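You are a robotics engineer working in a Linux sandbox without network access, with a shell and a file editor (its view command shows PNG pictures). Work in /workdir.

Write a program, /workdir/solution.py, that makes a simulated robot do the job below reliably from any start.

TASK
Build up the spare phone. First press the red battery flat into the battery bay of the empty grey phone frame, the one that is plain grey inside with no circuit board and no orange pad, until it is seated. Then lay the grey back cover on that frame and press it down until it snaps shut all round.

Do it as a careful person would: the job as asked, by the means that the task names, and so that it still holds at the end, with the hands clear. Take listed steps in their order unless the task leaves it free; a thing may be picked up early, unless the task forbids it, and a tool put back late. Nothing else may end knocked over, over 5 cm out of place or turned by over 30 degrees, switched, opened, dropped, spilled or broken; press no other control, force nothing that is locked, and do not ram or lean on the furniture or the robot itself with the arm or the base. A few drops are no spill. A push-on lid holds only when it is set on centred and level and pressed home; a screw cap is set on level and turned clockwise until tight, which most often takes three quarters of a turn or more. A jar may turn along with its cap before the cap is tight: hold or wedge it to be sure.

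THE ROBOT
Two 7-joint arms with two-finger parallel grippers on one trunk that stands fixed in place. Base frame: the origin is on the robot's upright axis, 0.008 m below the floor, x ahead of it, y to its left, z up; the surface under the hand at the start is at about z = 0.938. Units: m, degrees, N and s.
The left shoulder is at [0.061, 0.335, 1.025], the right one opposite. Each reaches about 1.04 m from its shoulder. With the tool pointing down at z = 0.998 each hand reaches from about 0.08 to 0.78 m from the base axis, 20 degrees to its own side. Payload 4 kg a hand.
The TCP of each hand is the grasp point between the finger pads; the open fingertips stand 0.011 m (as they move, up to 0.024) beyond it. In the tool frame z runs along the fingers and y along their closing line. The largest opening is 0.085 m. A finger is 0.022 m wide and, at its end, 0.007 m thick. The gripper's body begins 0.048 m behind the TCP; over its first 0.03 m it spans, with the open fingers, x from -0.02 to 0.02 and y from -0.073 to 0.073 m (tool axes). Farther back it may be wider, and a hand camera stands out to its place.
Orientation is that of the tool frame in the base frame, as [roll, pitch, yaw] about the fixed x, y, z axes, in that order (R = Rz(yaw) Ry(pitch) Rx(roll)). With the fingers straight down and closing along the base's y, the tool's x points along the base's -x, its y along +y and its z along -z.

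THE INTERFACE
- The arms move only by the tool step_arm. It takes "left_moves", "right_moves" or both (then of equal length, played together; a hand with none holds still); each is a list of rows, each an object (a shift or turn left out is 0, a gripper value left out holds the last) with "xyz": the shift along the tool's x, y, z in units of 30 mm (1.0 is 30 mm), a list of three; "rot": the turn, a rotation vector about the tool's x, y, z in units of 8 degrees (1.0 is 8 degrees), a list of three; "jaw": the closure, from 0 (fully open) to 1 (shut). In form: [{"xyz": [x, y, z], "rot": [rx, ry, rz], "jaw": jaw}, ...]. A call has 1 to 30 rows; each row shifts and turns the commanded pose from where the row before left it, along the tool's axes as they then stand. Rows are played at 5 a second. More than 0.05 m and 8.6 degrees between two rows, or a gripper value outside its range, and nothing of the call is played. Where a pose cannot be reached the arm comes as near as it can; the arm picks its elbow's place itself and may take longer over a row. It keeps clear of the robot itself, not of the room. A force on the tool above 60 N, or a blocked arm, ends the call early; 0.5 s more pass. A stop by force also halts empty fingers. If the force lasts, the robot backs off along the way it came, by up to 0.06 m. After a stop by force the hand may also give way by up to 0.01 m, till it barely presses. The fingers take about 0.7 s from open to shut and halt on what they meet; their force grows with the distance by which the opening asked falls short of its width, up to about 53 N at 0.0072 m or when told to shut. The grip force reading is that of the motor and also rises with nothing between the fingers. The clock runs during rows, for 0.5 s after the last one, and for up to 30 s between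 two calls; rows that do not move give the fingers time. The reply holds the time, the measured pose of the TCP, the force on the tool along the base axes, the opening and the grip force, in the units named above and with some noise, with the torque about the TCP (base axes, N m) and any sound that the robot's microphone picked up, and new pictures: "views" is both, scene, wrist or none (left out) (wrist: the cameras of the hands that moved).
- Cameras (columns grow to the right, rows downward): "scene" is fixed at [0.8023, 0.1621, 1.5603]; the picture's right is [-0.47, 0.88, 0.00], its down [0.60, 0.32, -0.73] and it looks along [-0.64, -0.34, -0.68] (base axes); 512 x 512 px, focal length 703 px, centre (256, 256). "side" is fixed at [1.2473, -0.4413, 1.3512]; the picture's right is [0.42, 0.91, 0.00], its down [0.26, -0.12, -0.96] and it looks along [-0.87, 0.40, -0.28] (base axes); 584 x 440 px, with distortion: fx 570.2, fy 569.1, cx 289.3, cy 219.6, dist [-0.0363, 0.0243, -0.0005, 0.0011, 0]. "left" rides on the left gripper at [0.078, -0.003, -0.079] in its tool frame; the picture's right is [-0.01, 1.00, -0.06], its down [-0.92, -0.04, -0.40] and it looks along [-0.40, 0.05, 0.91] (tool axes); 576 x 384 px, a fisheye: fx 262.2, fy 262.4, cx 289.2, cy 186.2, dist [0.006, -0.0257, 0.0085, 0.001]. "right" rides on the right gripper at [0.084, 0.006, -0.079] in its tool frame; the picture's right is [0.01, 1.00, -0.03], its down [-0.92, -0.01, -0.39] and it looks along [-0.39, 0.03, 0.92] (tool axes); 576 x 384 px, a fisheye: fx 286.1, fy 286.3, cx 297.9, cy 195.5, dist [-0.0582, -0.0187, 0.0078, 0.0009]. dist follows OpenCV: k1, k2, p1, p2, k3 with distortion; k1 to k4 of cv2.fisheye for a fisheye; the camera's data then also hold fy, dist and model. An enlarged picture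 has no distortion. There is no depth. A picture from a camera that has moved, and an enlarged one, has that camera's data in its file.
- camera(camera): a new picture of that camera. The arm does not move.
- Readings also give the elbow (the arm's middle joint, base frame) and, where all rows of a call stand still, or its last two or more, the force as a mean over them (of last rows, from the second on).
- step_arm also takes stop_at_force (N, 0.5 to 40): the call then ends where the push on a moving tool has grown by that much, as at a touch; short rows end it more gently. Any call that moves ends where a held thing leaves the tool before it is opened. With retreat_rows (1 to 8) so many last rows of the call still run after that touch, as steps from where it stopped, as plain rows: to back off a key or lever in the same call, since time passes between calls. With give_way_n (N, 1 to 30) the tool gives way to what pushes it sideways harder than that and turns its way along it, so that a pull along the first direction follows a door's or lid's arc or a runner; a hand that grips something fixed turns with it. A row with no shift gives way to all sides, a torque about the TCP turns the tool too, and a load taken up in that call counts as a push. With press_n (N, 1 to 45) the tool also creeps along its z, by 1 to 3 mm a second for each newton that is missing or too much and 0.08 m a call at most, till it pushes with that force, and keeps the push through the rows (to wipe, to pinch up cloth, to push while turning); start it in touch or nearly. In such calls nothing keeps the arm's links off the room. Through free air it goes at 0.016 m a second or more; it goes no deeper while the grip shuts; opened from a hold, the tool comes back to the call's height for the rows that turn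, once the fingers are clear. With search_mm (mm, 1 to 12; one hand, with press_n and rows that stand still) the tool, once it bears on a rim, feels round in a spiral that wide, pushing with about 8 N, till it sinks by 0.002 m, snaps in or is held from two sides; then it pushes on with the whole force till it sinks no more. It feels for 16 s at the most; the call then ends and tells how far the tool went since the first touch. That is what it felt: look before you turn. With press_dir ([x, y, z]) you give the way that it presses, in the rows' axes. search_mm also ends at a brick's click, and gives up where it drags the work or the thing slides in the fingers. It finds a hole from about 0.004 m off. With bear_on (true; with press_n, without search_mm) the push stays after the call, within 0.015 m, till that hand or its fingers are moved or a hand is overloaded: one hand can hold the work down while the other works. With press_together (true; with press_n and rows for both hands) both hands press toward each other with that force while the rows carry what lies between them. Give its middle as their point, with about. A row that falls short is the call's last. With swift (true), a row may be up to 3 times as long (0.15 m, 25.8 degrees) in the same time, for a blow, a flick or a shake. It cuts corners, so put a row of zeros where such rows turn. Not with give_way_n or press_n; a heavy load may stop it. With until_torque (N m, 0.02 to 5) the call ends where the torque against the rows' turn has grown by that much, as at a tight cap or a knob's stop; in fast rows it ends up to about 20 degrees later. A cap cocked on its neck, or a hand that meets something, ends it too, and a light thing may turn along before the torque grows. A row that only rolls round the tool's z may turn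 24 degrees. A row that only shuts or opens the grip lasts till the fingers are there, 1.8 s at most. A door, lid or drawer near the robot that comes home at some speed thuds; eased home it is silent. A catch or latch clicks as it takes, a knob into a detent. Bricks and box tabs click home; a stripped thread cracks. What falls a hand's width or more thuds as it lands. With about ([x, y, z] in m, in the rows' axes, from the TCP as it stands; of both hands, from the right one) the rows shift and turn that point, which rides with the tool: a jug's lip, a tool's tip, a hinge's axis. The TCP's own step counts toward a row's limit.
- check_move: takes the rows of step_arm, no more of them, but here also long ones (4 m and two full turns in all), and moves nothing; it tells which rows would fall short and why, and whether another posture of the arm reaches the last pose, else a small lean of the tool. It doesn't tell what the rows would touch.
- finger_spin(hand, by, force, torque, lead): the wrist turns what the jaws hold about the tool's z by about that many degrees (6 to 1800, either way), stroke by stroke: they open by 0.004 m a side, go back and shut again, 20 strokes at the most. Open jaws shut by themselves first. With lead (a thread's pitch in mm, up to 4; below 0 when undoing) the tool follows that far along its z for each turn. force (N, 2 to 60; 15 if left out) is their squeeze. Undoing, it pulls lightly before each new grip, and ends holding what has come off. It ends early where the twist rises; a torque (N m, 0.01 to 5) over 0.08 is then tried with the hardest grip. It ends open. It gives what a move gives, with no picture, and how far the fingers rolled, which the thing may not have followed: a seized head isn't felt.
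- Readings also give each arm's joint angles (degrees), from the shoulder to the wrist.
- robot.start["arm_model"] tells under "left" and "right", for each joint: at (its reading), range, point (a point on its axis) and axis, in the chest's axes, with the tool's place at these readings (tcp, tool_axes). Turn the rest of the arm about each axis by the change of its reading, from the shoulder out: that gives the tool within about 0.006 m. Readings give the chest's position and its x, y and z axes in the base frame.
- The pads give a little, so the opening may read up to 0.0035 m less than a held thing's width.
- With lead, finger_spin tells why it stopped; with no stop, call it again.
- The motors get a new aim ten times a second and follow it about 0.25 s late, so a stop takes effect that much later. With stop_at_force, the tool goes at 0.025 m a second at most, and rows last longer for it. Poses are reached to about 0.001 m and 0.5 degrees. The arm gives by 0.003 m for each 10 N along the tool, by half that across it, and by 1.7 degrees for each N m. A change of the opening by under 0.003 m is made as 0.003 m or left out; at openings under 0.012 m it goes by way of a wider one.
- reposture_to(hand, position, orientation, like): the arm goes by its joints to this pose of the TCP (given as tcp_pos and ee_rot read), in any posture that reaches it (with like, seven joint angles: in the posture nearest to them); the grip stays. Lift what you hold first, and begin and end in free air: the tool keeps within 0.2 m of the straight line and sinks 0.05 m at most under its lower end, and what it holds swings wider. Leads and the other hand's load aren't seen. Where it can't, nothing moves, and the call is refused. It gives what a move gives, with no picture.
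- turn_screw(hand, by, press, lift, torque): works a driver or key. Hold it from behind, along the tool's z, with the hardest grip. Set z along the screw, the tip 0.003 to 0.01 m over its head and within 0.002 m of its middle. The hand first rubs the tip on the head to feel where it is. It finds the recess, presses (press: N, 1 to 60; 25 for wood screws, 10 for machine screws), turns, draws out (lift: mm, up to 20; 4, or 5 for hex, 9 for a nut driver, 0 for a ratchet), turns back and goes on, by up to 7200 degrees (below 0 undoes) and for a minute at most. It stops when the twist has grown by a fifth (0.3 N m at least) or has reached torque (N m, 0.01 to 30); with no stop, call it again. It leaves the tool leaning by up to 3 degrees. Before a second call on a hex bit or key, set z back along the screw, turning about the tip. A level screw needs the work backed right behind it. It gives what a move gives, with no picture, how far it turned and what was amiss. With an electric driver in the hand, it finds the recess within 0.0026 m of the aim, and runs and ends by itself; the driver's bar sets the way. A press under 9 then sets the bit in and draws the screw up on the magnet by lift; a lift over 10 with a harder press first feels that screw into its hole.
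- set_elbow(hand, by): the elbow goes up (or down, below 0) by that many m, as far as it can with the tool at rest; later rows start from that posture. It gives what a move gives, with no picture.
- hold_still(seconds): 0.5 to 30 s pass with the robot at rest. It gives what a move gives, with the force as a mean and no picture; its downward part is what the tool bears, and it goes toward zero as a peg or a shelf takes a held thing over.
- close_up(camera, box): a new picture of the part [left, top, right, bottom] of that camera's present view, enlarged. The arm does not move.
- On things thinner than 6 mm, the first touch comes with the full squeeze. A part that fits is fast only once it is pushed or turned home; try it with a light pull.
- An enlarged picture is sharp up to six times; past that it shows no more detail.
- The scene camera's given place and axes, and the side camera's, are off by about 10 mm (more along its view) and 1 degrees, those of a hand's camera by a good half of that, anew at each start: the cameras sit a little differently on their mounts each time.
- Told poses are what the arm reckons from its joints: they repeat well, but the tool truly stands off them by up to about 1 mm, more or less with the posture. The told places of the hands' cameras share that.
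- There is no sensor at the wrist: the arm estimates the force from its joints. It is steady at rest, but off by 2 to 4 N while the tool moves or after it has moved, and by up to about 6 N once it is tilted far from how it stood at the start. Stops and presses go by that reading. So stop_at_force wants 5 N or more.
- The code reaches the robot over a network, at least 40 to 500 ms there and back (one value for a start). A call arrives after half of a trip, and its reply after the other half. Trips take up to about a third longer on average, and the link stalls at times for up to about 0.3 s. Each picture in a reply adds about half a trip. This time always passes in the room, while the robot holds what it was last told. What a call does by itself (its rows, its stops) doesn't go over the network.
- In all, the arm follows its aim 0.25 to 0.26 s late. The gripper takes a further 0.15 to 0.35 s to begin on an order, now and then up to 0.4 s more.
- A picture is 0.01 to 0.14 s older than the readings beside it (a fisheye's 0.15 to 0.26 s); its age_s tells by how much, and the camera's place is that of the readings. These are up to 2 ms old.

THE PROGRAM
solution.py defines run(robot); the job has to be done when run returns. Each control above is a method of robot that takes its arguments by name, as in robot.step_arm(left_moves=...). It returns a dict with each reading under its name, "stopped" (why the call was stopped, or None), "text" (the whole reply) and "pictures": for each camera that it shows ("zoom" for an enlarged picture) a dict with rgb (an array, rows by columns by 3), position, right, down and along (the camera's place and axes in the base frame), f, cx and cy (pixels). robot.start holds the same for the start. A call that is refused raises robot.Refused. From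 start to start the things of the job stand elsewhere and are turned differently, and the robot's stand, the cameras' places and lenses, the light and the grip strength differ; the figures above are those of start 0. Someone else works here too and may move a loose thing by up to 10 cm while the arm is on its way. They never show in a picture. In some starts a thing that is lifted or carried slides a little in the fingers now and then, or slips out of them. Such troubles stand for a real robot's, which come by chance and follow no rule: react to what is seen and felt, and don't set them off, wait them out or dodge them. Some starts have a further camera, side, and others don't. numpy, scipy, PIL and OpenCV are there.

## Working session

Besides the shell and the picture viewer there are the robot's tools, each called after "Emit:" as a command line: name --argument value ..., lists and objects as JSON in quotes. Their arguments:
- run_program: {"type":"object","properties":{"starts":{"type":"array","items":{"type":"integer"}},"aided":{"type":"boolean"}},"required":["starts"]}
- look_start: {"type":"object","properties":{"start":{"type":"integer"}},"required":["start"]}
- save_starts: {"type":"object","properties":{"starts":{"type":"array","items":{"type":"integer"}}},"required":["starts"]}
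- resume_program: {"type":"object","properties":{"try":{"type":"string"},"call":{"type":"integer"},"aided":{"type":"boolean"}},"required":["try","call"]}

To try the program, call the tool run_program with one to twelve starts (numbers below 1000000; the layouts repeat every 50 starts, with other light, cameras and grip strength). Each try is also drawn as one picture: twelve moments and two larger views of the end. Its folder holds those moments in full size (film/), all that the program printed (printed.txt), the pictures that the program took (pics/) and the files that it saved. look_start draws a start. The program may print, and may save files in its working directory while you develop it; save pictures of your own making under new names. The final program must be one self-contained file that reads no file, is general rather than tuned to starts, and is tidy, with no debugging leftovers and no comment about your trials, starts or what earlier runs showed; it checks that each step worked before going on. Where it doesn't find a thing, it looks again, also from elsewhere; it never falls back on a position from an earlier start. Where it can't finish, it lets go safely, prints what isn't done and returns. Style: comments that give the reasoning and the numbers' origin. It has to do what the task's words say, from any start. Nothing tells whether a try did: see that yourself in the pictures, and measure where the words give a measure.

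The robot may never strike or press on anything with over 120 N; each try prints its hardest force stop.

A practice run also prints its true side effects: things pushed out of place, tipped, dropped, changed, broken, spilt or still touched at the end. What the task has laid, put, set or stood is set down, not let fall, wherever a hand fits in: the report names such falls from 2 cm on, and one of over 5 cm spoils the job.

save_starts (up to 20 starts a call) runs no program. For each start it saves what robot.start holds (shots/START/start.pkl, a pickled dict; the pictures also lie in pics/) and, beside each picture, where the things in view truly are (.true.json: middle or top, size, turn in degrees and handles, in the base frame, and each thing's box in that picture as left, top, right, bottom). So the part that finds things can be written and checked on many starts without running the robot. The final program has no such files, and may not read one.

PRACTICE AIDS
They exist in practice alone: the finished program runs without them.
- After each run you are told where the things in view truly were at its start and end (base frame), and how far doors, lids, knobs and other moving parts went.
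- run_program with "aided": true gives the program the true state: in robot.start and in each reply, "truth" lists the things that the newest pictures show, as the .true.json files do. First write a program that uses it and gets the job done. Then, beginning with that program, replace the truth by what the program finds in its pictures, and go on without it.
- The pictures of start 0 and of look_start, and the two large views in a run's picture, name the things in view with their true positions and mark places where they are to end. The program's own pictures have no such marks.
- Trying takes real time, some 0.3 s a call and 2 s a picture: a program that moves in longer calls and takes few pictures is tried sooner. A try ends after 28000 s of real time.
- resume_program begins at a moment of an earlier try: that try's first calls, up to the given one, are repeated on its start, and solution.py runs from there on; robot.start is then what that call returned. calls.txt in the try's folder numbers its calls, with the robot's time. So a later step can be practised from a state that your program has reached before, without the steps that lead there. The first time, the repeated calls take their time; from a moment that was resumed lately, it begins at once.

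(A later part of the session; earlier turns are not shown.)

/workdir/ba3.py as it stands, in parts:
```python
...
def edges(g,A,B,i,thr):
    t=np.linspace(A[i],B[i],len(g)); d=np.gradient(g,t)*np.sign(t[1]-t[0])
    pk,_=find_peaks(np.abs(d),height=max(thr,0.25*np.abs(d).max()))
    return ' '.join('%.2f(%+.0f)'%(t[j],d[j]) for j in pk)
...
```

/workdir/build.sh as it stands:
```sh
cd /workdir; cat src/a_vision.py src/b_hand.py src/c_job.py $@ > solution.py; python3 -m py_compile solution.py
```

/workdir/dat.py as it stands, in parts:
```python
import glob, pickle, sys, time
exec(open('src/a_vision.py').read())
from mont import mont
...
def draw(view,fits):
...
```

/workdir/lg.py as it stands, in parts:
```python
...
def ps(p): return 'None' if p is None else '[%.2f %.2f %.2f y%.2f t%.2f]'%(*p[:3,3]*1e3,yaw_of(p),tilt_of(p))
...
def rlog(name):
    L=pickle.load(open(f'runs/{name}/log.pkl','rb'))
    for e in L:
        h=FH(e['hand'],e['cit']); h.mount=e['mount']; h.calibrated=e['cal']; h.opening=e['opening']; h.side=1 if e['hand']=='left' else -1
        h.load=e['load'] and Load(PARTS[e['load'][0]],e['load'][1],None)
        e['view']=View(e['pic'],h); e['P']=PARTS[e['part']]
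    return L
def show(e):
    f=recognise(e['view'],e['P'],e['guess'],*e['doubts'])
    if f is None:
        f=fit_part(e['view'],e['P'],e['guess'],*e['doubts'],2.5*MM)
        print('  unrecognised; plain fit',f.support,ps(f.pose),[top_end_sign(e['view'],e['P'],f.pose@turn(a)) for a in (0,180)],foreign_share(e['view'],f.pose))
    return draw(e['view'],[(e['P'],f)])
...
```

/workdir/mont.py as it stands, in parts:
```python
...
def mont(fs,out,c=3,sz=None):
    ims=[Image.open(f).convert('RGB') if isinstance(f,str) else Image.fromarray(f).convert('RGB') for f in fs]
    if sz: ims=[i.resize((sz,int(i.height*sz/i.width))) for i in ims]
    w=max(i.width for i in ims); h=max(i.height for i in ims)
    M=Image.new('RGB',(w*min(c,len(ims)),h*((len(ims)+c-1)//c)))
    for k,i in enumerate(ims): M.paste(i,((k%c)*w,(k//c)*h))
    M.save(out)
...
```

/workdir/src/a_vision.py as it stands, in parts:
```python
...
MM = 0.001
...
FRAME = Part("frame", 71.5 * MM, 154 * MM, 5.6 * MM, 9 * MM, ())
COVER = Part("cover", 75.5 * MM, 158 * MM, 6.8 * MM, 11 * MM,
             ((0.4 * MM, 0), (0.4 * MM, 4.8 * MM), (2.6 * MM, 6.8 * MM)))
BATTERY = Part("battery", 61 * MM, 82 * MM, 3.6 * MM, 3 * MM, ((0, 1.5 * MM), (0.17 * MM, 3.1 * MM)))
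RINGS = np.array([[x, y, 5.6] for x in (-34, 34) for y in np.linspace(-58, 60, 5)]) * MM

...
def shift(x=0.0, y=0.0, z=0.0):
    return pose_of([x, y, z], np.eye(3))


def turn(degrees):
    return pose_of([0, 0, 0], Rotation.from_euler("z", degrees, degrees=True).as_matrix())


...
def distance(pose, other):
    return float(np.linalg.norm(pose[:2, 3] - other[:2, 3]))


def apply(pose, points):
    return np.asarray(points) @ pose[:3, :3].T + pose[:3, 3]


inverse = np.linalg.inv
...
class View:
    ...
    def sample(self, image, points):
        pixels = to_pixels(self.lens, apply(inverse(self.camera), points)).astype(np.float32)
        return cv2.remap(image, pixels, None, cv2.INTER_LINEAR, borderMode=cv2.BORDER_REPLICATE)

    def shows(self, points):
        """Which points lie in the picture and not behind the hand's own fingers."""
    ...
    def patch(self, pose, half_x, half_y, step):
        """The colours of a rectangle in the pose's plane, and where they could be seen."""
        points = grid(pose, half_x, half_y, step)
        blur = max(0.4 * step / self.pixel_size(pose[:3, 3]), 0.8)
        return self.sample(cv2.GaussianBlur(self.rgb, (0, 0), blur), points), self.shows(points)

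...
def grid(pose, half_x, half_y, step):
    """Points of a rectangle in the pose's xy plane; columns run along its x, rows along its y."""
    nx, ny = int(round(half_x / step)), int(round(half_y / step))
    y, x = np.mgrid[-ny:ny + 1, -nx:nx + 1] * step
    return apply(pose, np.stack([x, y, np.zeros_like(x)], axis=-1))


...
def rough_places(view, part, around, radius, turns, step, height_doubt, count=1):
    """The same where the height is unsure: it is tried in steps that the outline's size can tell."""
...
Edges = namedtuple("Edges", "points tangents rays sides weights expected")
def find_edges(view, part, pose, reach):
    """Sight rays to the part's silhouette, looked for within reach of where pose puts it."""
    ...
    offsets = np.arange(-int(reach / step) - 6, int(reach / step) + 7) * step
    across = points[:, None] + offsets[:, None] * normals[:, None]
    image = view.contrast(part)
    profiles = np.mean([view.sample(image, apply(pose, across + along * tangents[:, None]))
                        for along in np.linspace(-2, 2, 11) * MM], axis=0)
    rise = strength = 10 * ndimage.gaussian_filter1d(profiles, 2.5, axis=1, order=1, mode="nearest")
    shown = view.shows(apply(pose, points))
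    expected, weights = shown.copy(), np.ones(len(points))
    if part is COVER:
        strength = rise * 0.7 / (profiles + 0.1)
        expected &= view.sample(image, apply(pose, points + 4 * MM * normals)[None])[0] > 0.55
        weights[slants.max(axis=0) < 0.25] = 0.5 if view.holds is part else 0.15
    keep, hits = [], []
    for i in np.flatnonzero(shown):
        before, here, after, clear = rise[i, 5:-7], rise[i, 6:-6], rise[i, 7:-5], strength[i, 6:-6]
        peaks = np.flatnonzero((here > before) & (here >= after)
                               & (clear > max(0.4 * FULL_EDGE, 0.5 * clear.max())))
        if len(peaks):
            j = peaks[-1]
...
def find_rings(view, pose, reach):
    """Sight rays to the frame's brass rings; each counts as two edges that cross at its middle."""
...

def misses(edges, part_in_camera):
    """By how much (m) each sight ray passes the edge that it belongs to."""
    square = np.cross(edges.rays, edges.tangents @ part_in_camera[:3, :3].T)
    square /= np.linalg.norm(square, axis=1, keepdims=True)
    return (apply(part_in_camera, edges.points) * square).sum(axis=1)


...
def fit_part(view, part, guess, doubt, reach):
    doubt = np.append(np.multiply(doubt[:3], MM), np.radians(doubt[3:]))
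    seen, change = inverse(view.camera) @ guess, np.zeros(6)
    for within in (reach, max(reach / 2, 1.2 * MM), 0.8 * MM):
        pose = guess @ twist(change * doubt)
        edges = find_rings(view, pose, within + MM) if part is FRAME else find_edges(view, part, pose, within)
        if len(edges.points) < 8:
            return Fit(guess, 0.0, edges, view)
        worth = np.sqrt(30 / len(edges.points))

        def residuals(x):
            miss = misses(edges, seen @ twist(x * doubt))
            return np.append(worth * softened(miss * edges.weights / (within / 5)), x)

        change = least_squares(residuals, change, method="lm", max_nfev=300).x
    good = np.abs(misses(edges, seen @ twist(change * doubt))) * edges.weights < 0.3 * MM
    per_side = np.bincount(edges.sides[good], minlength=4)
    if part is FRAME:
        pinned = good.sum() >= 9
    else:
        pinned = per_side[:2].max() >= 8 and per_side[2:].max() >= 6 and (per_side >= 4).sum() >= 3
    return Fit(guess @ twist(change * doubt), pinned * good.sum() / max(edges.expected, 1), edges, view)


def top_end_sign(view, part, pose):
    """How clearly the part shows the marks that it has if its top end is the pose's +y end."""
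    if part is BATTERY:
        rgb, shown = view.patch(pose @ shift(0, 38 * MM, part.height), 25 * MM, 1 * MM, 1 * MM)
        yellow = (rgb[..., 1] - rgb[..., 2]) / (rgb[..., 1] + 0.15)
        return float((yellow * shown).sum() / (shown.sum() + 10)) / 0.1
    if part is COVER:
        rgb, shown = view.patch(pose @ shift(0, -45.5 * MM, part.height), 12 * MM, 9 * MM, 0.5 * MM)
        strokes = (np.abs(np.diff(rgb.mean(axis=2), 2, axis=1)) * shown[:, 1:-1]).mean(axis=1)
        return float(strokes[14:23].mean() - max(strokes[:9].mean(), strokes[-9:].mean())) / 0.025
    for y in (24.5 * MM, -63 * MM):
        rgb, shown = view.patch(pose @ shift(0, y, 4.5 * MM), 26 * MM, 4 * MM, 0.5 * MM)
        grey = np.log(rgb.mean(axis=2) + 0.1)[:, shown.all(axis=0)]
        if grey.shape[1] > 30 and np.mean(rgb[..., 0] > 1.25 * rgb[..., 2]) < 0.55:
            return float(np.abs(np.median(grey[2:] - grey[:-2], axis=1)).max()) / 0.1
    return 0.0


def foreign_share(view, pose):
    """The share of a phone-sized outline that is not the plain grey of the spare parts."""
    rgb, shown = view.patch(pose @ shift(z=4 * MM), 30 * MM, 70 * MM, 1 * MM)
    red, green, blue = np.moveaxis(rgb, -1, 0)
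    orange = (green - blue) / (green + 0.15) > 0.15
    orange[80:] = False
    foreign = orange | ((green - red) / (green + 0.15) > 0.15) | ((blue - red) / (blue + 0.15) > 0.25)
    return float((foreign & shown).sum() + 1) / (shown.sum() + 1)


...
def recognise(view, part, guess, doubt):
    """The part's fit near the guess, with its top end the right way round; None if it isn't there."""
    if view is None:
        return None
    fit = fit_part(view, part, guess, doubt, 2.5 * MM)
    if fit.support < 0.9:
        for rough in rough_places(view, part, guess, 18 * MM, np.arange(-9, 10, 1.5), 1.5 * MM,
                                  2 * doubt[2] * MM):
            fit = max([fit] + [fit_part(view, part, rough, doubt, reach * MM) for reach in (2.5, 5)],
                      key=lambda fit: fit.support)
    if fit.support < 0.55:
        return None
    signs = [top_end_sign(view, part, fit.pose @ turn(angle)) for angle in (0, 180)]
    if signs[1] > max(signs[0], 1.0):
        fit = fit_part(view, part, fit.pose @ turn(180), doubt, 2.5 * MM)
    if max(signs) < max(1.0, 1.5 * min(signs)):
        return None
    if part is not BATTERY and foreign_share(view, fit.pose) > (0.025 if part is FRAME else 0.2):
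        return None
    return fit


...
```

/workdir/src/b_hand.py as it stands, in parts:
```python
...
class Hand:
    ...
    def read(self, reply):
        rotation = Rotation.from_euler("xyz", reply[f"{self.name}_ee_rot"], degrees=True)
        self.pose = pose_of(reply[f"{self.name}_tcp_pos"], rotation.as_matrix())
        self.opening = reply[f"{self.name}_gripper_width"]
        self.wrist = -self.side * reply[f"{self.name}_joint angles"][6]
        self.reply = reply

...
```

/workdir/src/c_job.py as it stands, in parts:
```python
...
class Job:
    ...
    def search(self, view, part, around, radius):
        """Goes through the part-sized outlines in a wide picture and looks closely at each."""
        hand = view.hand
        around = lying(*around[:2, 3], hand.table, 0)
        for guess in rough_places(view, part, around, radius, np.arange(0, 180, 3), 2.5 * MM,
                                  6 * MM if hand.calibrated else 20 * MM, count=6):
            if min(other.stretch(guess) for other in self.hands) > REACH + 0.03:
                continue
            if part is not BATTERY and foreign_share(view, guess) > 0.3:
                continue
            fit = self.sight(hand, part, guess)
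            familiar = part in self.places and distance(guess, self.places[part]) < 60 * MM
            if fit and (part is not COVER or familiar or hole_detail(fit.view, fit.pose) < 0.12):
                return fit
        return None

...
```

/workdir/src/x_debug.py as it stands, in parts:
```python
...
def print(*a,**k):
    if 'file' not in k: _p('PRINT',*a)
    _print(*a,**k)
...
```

```bash
cd /workdir && cat > /tmp/a.py <<'E'
exec(open('lg.py').read().split("if __name__")[0])
L=rlog('019_start4')
ims=[]
for i,e in enumerate(L):
    if e['part']=='cover' and i>=36 and distance(e['guess'],L[36]['pose'])<0.012 and e['hand']=='right':
        v=e['view']; d=e['doubts'][0]
        print(i,e['t'],ps(e['pose']))
        for rough in rough_places(v, COVER, e['guess'], 18 * MM, np.arange(-9, 10, 1.5), 1.5 * MM, 2 * d[2] * MM):
            for r in (2.5,5):
                f=fit_part(v,COVER,rough,d,r*MM); print('   ',ps(rough),r,'%.2f'%f.support,ps(f.pose),np.bincount(f.edges.sides),f.edges.expected, '%.1f'%top_end_sign(v,COVER,f.pose))
        if len(ims)<6: ims.append(draw(v,[(COVER,f)]))
mont(ims,'/tmp/m.png')
E
python3 /tmp/a.py
```

```text
36 326.3 [411.99 -63.53 924.11 y167.05 t4.52]
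    [411.30 -65.08 921.00 y167.30 t0.00] 2.5 0.96 [411.99 -63.46 923.97 y167.01 t4.21] [45 42 17 13] 122 12.2
    [411.30 -65.08 921.00 y167.30 t0.00] 5 1.00 [411.99 -63.53 924.11 y167.05 t4.52] [45 39 17 18] 119 12.2
37 328.4 None
    [409.40 -61.39 926.82 y167.05 t0.00] 2.5 0.73 [412.56 -53.86 930.56 y166.11 t5.79] [44 25  0 18] 106 -3.0
    [409.40 -61.39 926.82 y167.05 t0.00] 5 0.94 [411.35 -54.74 932.98 y167.25 t4.24] [43 43  0 18] 107 -7.6
38 328.4 None
    [409.80 -59.56 926.82 y168.00 t0.00] 2.5 0.74 [410.63 -60.10 930.89 y168.18 t4.41] [45 31  0 18] 108 2.4
    [409.80 -59.56 926.82 y168.00 t0.00] 5 0.94 [411.31 -54.72 932.94 y167.24 t4.21] [43 43  0 18] 107 -7.8
56 341.0 [411.67 -63.94 925.04 y166.85 t3.53]
    [411.31 -62.80 921.00 y168.00 t0.00] 2.5 0.98 [411.67 -63.93 924.96 y166.84 t3.52] [43 45 18 18] 126 4.5
    [411.31 -62.80 921.00 y168.00 t0.00] 5 0.89 [411.70 -63.87 924.45 y166.75 t3.38] [36 40 18 18] 126 4.5
57 356.9 None
    [409.43 -60.34 926.82 y166.85 t0.00] 2.5 0.72 [412.42 -54.01 930.58 y166.15 t5.79] [43 24  0 18] 106 -3.7
    [409.43 -60.34 926.82 y166.85 t0.00] 5 0.94 [411.24 -54.84 933.04 y167.25 t4.27] [43 43  0 18] 107 -8.1
58 356.9 None
    [409.48 -59.97 926.82 y168.00 t0.00] 2.5 0.69 [410.60 -60.31 930.82 y168.16 t4.52] [45 31  0 18] 108 3.3
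    [409.48 -59.97 926.82 y168.00 t0.00] 5 0.95 [411.29 -54.84 932.93 y167.24 t4.33] [43 43  0 18] 106 -8.3
76 371.1 [411.52 -63.60 925.37 y166.82 t3.47]
    [410.62 -63.20 921.00 y168.00 t0.00] 2.5 0.97 [411.52 -63.60 925.37 y166.82 t3.47] [41 44 18 18] 125 4.4
    [410.62 -63.20 921.00 y168.00 t0.00] 5 0.87 [411.51 -63.51 924.63 y166.74 t3.34] [32 41 18 18] 125 4.4
77 387.2 None
    [409.28 -59.99 926.84 y166.82 t0.00] 2.5 0.72 [411.79 -53.88 931.99 y166.66 t4.87] [43 31  0 18] 106 -4.1
    [409.28 -59.99 926.84 y166.82 t0.00] 5 0.94 [411.17 -54.61 933.06 y167.26 t4.19] [43 43  0 18] 107 -7.6
78 387.2 None
    [409.33 -59.63 926.84 y168.00 t0.00] 2.5 0.72 [410.49 -60.09 930.84 y168.19 t4.38] [45 29  0 18] 108 2.8
    [409.33 -59.63 926.84 y168.00 t0.00] 5 0.94 [411.16 -54.63 932.96 y167.25 t4.20] [43 43  0 18] 107 -7.9
96 401.5 [411.66 -63.66 924.95 y166.87 t3.58]
    [411.65 -62.71 921.00 y168.00 t0.00] 2.5 0.98 [411.66 -63.66 924.95 y166.87 t3.58] [43 44 18 18] 125 4.4
    [411.65 -62.71 921.00 y168.00 t0.00] 5 0.86 [411.69 -63.59 924.26 y166.75 t3.41] [32 39 18 18] 125 4.4
97 417.5 [411.89 -64.14 923.77 y167.19 t3.84]
    [409.42 -60.06 926.85 y166.87 t0.00] 2.5 0.71 [412.26 -53.80 930.62 y166.14 t5.90] [43 24  0 18] 106 -3.1
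    [409.42 -60.06 926.85 y166.87 t0.00] 5 0.94 [411.06 -54.60 933.07 y167.28 t4.33] [43 43  0 18] 107 -7.3
98 419.5 None
    [409.63 -60.55 926.87 y167.19 t0.00] 2.5 0.86 [411.70 -59.17 928.68 y167.22 t4.42] [45 41  0 18] 108 -4.3
    [409.63 -60.55 926.87 y167.19 t0.00] 5 0.94 [411.32 -54.68 932.94 y167.25 t4.32] [43 43  0 18] 107 -7.6
99 419.5 None
    [409.71 -60.18 926.87 y168.00 t0.00] 2.5 0.72 [410.63 -60.14 930.85 y168.17 t4.47] [45 31  0 18] 108 3.0
    [409.71 -60.18 926.87 y168.00 t0.00] 5 0.93 [411.30 -54.69 932.97 y167.24 t4.20] [43 43  0 17] 107 -8.0
```

```bash
cd /workdir && cat > t21.py <<'E'
import os
exec(open('lg.py').read().split("if __name__")[0])
LOGO=np.array([0,-45.5,6.8])*MM
def find_logo(view, pose):
    points = grid(pose @ shift(*LOGO), 20 * MM, 15 * MM, 0.25 * MM)
    grey = cv2.GaussianBlur(view.sample(view.rgb.mean(axis=2), points), (0, 0), 0.7)
    strokes = cv2.morphologyEx(grey, cv2.MORPH_TOPHAT, np.ones((1, 9))) * view.shows(points)
    line = cv2.blur(strokes, (29, 15))
    alone = line - np.maximum(np.roll(line, 22, axis=0), np.roll(line, -22, axis=0))
    whole = np.min([np.roll(alone, third, axis=1) for third in (-27, 0, 27)], axis=0)[28:-28, 44:-44]
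    row, column = np.add(np.unravel_index(whole.argmax(), whole.shape), (28, 44))
    box = np.s_[row - 14:row + 15, max(column - 60,0):column + 61]
    ink = np.maximum(strokes[box] - whole.max(), 1e-9)
    return float(whole.max()), np.tensordot(ink, points[box]) / ink.sum(), grey
ims=[]
for name in sorted(os.path.basename(os.path.dirname(p)) for p in glob.glob('runs/0[12][0-9]*/log.pkl')):
    if name<'017': continue
    n=0
    for i,e in enumerate(rlog(name)):
        if e['part']!='cover' or e['pose'] is None: continue
        n+=1
        if e['load'] and n>4: continue
        c,p,g=find_logo(e['view'],e['pose']); c2=find_logo(e['view'],e['pose']@turn(180))[0]
        print(name,i,'held' if e['load'] else '    ',e['cal'],'%.3f %.3f'%(c,c2),apply(inverse(e['pose']),p)[:2]*1e3,'eye',(inverse(e['pose'])@e['view'].camera)[:3,3].round(2))
        ims.append(np.clip(g*255,0,255).astype(np.uint8))
ims=ims[:48]
cv2.imwrite('/tmp/m.png',np.vstack([np.hstack(ims[k:k+8]) for k in range(0,len(ims)-7,8)]))
E
python3 t21.py
```

```text
017_start0 2      False 0.161 0.000 [  0.72 -45.37] eye [ 0.07 -0.07  0.34]
017_start0 18      True 0.155 0.000 [  0.81 -44.88] eye [0.   0.06 0.13]
017_start0 20 held True 0.181 0.000 [  1.25 -45.94] eye [0.01 0.09 0.09]
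017_start0 21      True 0.148 0.000 [  0.94 -45.65] eye [0.01 0.05 0.13]
017_start1 3      False 0.112 0.000 [  0.73 -45.34] eye [ 0.13 -0.05  0.36]
017_start1 12      False 0.112 0.000 [  0.83 -45.31] eye [ 0.13 -0.05  0.36]
017_start1 28      True 0.140 0.001 [  0.51 -45.28] eye [-0.   -0.04  0.13]
017_start1 30 held True 0.108 0.000 [  0.83 -45.36] eye [-0.01 -0.07  0.1 ]
017_start1 33      True 0.129 0.000 [  1.08 -45.83] eye [-0.01 -0.04  0.13]
018_start12 2      False 0.084 0.001 [  0.88 -45.4 ] eye [0.18 0.03 0.35]
018_start12 13      False 0.110 0.001 [  0.83 -45.27] eye [ 0.03 -0.07  0.18]
018_start12 22      False 0.090 0.001 [  0.6  -45.42] eye [0.18 0.03 0.35]
018_start12 23      False 0.117 0.000 [  0.8  -45.28] eye [ 0.03 -0.07  0.18]
018_start12 32      False 0.085 0.001 [  0.7  -45.79] eye [0.18 0.02 0.35]
018_start12 33      False 0.114 0.001 [  0.75 -45.35] eye [ 0.03 -0.07  0.19]
018_start12 42      False 0.088 0.001 [  0.79 -45.42] eye [0.18 0.03 0.35]
018_start12 43      False 0.117 0.000 [  0.69 -45.29] eye [ 0.03 -0.07  0.18]
018_start2 2      False 0.091 0.000 [  1.09 -44.6 ] eye [ 0.12 -0.14  0.35]
018_start2 24      True 0.130 0.000 [  0.1  -45.79] eye [-0.01 -0.04  0.13]
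018_start2 26 held True 0.090 0.000 [ -1.73 -45.12] eye [-0.01 -0.08  0.09]
018_start2 27      True 0.116 0.000 [  0.78 -45.31] eye [-0.01 -0.05  0.13]
018_start2 28      True 0.118 0.000 [  0.79 -45.34] eye [-0.01 -0.04  0.13]
018_start3 3      False 0.148 0.001 [  0.25 -45.49] eye [ 0.09 -0.02  0.35]
018_start3 27      True 0.164 0.000 [  0.78 -45.2 ] eye [0.01 0.05 0.13]
018_start3 28      True 0.107 0.000 [ -0.01 -45.65] eye [-0.03  0.07  0.12]
018_start3 29      True 0.114 0.000 [  0.41 -44.97] eye [0.01 0.05 0.12]
018_start3 30      True 0.160 0.000 [  1.44 -45.34] eye [-0.01 -0.04  0.13]
018_start3 31      True 0.162 0.001 [  1.49 -45.34] eye [-0.   -0.04  0.13]
018_start3 36      True 0.175 0.001 [  1.18 -45.31] eye [-0.01 -0.05  0.13]
018_start4 2      False 0.084 0.001 [ -0.09 -45.1 ] eye [ 0.09 -0.13  0.35]
018_start4 16      False 0.083 0.001 [ -0.09 -45.09] eye [ 0.08 -0.12  0.35]
018_start4 29      False 0.082 0.000 [  0.07 -45.05] eye [ 0.09 -0.13  0.35]
018_start4 41      False 0.082 0.001 [  0.05 -45.11] eye [ 0.09 -0.13  0.35]
019_start0 2      False 0.161 0.000 [  0.72 -45.37] eye [ 0.07 -0.07  0.34]
019_start0 20      True 0.156 0.000 [  0.84 -44.87] eye [0.   0.06 0.13]
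019_start0 22 held True 0.177 0.000 [  1.11 -47.81] eye [0.01 0.09 0.09]
019_start0 24 held True 0.170 0.000 [  1.54 -47.  ] eye [0.01 0.09 0.09]
019_start0 34      True 0.165 0.000 [  0.57 -45.4 ] eye [ 0.07 -0.07  0.34]
019_start0 36      True 0.158 0.000 [  0.84 -44.96] eye [0.01 0.05 0.13]
019_start0 63      True 0.154 0.000 [  1.09 -45.18] eye [0.01 0.05 0.13]
019_start12 2      False 0.084 0.001 [  0.89 -45.4 ] eye [0.18 0.03 0.35]
019_start12 13      False 0.113 0.001 [  0.69 -45.28] eye [ 0.03 -0.07  0.18]
019_start12 14      False 0.112 0.000 [  1.37 -45.55] eye [ 0.04 -0.06  0.15]
019_start12 15      False 0.031 -0.000 [  5.14 -45.65] eye [-0.07 -0.05  0.17]
019_start12 16      False 0.089 0.001 [  1.36 -45.41] eye [0.05 0.04 0.15]
019_start12 17      True 0.129 0.001 [  0.72 -45.83] eye [ 0.01 -0.04  0.13]
019_start12 19      True 0.113 0.000 [  1.07 -45.01] eye [-0.01  0.05  0.12]
019_start12 58      True 0.125 0.000 [  0.94 -44.93] eye [-0.01  0.05  0.12]
019_start4 2      False 0.081 0.001 [  0.   -45.13] eye [ 0.09 -0.13  0.35]
019_start4 34      True 0.132 0.000 [  0.23 -45.27] eye [ 0.   -0.05  0.12]
019_start4 36      True 0.169 0.000 [  0.92 -45.39] eye [ 0.02 -0.05  0.12]
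019_start4 56      True 0.084 0.001 [  0.67 -45.44] eye [0.04 0.09 0.35]
019_start4 76      True 0.085 0.001 [  0.67 -45.51] eye [0.04 0.09 0.35]
019_start4 96      True 0.086 0.001 [  0.87 -45.49] eye [0.04 0.09 0.35]
019_start4 97      True 0.174 0.000 [  0.73 -46.01] eye [ 0.01 -0.04  0.12]
020_start0 2      False 0.161 0.000 [  0.7  -45.37] eye [ 0.07 -0.07  0.34]
020_start0 18      True 0.152 0.000 [  0.99 -44.97] eye [0.   0.07 0.13]
020_start0 19 held True 0.251 0.000 [  0.67 -46.13] eye [0.01 0.09 0.09]
020_start0 21 held True 0.243 0.000 [  0.72 -45.97] eye [0.01 0.09 0.09]
020_start0 41      True 0.165 -0.000 [  1.22 -45.17] eye [0.01 0.07 0.13]
020_start9 3      False 0.110 0.000 [  0.87 -45.44] eye [ 0.13 -0.03  0.35]
```

View /tmp/m.png

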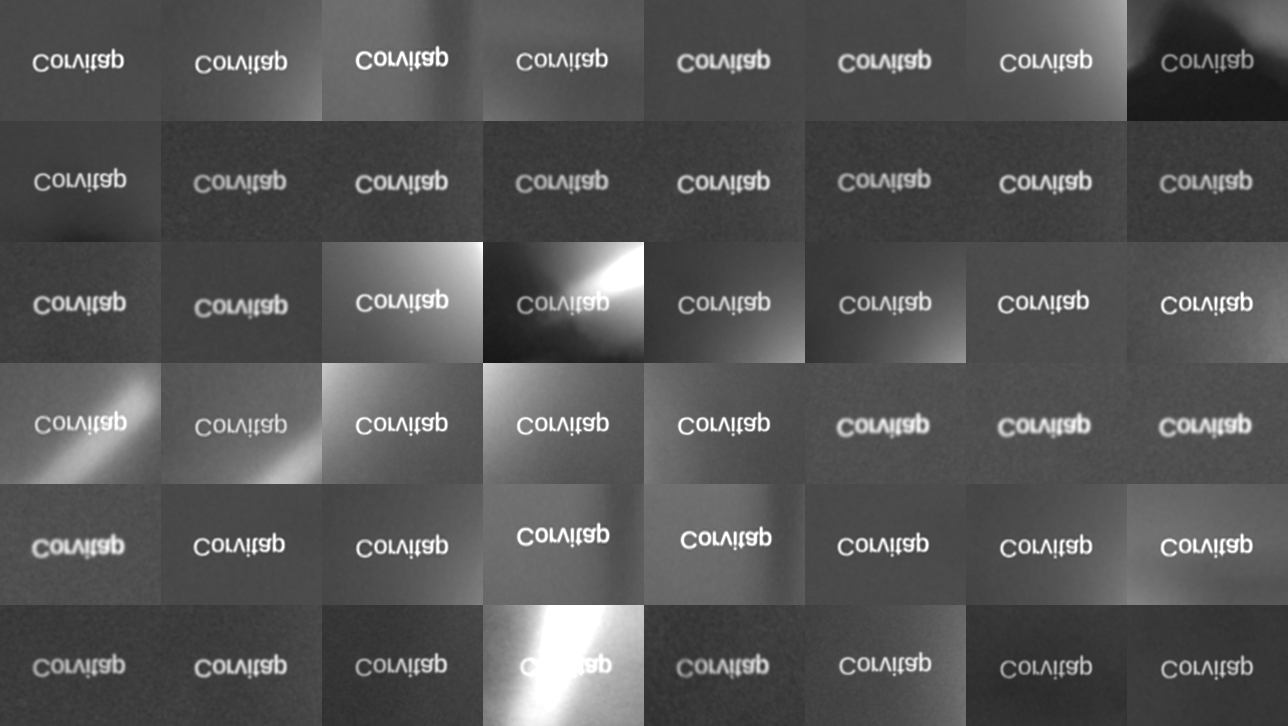

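```bash
cd /workdir && python3 - <<'E'
s=open('src/a_vision.py').read()
s=s.replace("RINGS = np.array(","LOGO = np.array([0.8, -45.35, 6.8]) * MM\nRINGS = np.array(")
s=s.replace('''def misses(edges, part_in_camera):''','''def find_logo(view, pose):
    """How clearly the cover's logo shows within 8 mm of where it belongs, and its middle."""
    points = grid(pose @ shift(*LOGO), 20 * MM, 15 * MM, 0.25 * MM)
    grey = cv2.GaussianBlur(view.sample(view.rgb.mean(axis=2), points), (0, 0), 0.7)
    strokes = cv2.morphologyEx(grey, cv2.MORPH_TOPHAT, np.ones((1, 9))) * view.shows(points)
    line = cv2.blur(strokes, (29, 15))
    alone = line - np.maximum(np.roll(line, 22, axis=0), np.roll(line, -22, axis=0))
    whole = np.min([np.roll(alone, third, axis=1) for third in (-27, 0, 27)], axis=0)[28:-28, 44:-44]
    row, column = np.add(np.unravel_index(whole.argmax(), whole.shape), (28, 44))
    box = np.s_[row - 14:row + 15, max(column - 60, 0):column + 61]
    ink = np.maximum(strokes[box] - whole.max(), 1e-9)
    return float(whole.max()) / 0.025, np.tensordot(ink, points[box]) / ink.sum()


def find_marks(view, part, pose, reach):
    """All that the part is measured by: the frame's rings, else the outline, and the cover's logo."""
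    if part is FRAME:
        return find_rings(view, pose, reach + MM)
    edges = find_edges(view, part, pose, reach)
    clarity, middle = find_logo(view, pose) if part is COVER else (0, None)
    if clarity < 1:
        return edges
    logo = ([LOGO] * 20, np.tile(np.eye(3)[:2], (10, 1)), [apply(inverse(view.camera), middle)] * 20,
            [4] * 20, [0.2] * 20)
    return Edges(*map(np.concatenate, zip(edges, logo)), edges.expected + 20)


def misses(edges, part_in_camera):''')
s=s.replace("edges = find_rings(view, pose, within + MM) if part is FRAME else find_edges(view, part, pose, within)","edges = find_marks(view, part, pose, within)")
a=s.index("        rgb, shown = view.patch(pose @ shift(0, -45.5 * MM"); b=s.index("    for y in (24.5 * MM")
s=s[:a]+'''        clarity, middle = find_logo(view, pose)
        return clarity * (np.linalg.norm(middle - apply(pose, LOGO)) < 3.5 * MM)
'''+s[b:]
s=s.replace('''def foreign_share(view, pose):''','''def foreign_share(view, part, pose):''')
s=s.replace('''    return float((foreign & shown).sum() + 1)''','''    if part is COVER:
        foreign |= (red - green) / (red + 0.15) > 0.25
    return float((foreign & shown).sum() + 1)''')
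s=s.replace("foreign_share(view, fit.pose)","foreign_share(view, part, fit.pose)")
open('src/a_vision.py','w').write(s)
s=open('src/c_job.py').read()
s=s.replace("foreign_share(view, guess)","foreign_share(view, part, guess)")
open('src/c_job.py','w').write(s)
s=open('lg.py').read()
s=s.replace("foreign_share(e['view'],f.pose)","foreign_share(e['view'],e['P'],f.pose)")
open('lg.py','w').write(s)
E
python3 /tmp/a.py | cut -c1-130; cat t18.py
```

```text
36 326.3 [411.99 -63.53 924.11 y167.05 t4.52]
    [411.30 -65.08 921.00 y167.30 t0.00] 2.5 0.96 [411.96 -63.45 923.96 y167.01 t4.06] [45 42 17 13 20] 142 6.5
    [411.30 -65.08 921.00 y167.30 t0.00] 5 0.99 [411.96 -63.53 924.11 y167.06 t4.41] [45 39 17 17 20] 139 6.7
37 328.4 None
    [409.40 -61.39 926.82 y167.05 t0.00] 2.5 0.60 [412.54 -54.28 930.33 y166.15 t5.73] [44 26  0 18 20] 126 0.0
    [409.40 -61.39 926.82 y167.05 t0.00] 5 0.80 [411.34 -54.79 932.97 y167.25 t4.20] [43 43  0 17 20] 127 0.0
38 328.4 None
    [409.80 -59.56 926.82 y168.00 t0.00] 2.5 0.62 [410.64 -60.32 930.71 y168.16 t4.43] [45 29  0 18 20] 128 0.0
    [409.80 -59.56 926.82 y168.00 t0.00] 5 0.80 [411.30 -54.75 932.93 y167.24 t4.21] [43 43  0 18 20] 127 0.0
56 341.0 [411.67 -63.94 925.04 y166.85 t3.53]
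    [411.31 -62.80 921.00 y168.00 t0.00] 2.5 0.99 [411.70 -63.89 924.85 y166.80 t3.37] [43 45 18 18 20] 146 3.4
    [411.31 -62.80 921.00 y168.00 t0.00] 5 0.86 [411.76 -63.80 924.23 y166.64 t3.16] [33 36 18 18 20] 145 3.6
57 356.9 None
    [409.43 -60.34 926.82 y166.85 t0.00] 2.5 0.68 [412.41 -54.30 930.40 y166.17 t5.76] [44 27  0 18 20] 126 0.0
    [409.43 -60.34 926.82 y166.85 t0.00] 5 0.79 [411.23 -54.88 933.03 y167.25 t4.23] [43 43  0 17 20] 127 0.0
58 356.9 None
    [409.48 -59.97 926.82 y168.00 t0.00] 2.5 0.59 [410.57 -60.73 930.59 y168.18 t4.58] [45 28  0 18 20] 128 0.0
    [409.48 -59.97 926.82 y168.00 t0.00] 5 0.79 [411.27 -54.89 932.92 y167.24 t4.28] [43 43  0 17 20] 127 0.0
76 371.1 [411.52 -63.60 925.37 y166.82 t3.47]
    [410.62 -63.20 921.00 y168.00 t0.00] 2.5 0.97 [411.54 -63.54 925.27 y166.79 t3.37] [41 44 18 18 20] 145 3.4
    [410.62 -63.20 921.00 y168.00 t0.00] 5 0.85 [411.58 -63.41 924.55 y166.64 t3.17] [32 34 18 17 20] 143 3.5
77 387.2 None
    [409.28 -59.99 926.84 y166.82 t0.00] 2.5 0.59 [411.93 -53.94 931.62 y166.54 t5.06] [43 29  0 18 20] 126 0.0
    [409.28 -59.99 926.84 y166.82 t0.00] 5 0.79 [411.15 -54.66 933.05 y167.26 t4.14] [43 43  0 17 20] 127 0.0
78 387.2 None
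    [409.33 -59.63 926.84 y168.00 t0.00] 2.5 0.59 [410.46 -60.43 930.66 y168.20 t4.43] [45 30  0 18 20] 128 0.0
    [409.33 -59.63 926.84 y168.00 t0.00] 5 0.79 [411.14 -54.67 932.95 y167.25 t4.14] [43 43  0 17 20] 127 0.0
96 401.5 [411.66 -63.66 924.95 y166.87 t3.58]
    [411.65 -62.71 921.00 y168.00 t0.00] 2.5 0.99 [411.67 -63.62 924.89 y166.86 t3.46] [43 44 18 18 20] 145 3.5
    [411.65 -62.71 921.00 y168.00 t0.00] 5 0.89 [411.64 -63.54 924.44 y166.78 t3.37] [32 41 18 18 20] 145 3.5
97 417.5 [411.89 -64.14 923.77 y167.19 t3.84]
    [409.42 -60.06 926.85 y166.87 t0.00] 2.5 0.72 [411.44 -59.25 928.79 y167.27 t4.43] [45 41  0 18 20] 128 0.0
    [409.42 -60.06 926.85 y166.87 t0.00] 5 0.79 [411.04 -54.64 933.06 y167.28 t4.27] [43 43  0 17 20] 127 0.0
98 419.5 None
    [409.63 -60.55 926.87 y167.19 t0.00] 2.5 0.72 [411.67 -59.31 928.65 y167.23 t4.42] [45 41  0 18 20] 128 0.0
    [409.63 -60.55 926.87 y167.19 t0.00] 5 0.78 [411.29 -54.74 932.93 y167.25 t4.19] [43 43  0 16 20] 128 0.0
99 419.5 None
    [409.71 -60.18 926.87 y168.00 t0.00] 2.5 0.59 [410.63 -60.37 930.67 y168.16 t4.49] [45 29  0 18 20] 128 0.0
    [409.71 -60.18 926.87 y168.00 t0.00] 5 0.78 [411.27 -54.74 932.96 y167.24 t4.11] [43 43  0 16 20] 127 0.0
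exec(open('lg.py').read().split("if __name__")[0])
from multiprocessing import Pool
def one(n):
    log,T,H=load(n); out=[]
    for e in log:
        if e['tag']=='cand':
            w,t=who(T,e['guess'])
            for part in (FRAME,COVER):
                f=recognise(e['view'],part,e['guess'],(10,10,10,2,2,5))
                if f or w==part.name.upper():
                    out.append('%d %s %-6s as %s '%(n,e['hand'][0],w,part.name)+('None' if not f else '%.2f yawerr %.1f sign %.1f/%.1f foreign %.3f hole %.2f'%(f.support,wrap(yaw_of(f.pose)-t['yaw']) if t else 0,top_end_sign(f.view,part,f.pose),top_end_sign(f.view,part,f.pose@turn(180)),foreign_share(f.view,f.pose),hole_brightness(f.view,f.pose))))
    return out
if __name__=='__main__':
    L=sum(Pool(4).map(one,STARTS),[])
    for l in sorted(L,key=lambda l:(l.split()[4],l.split()[2])): print(l)
```

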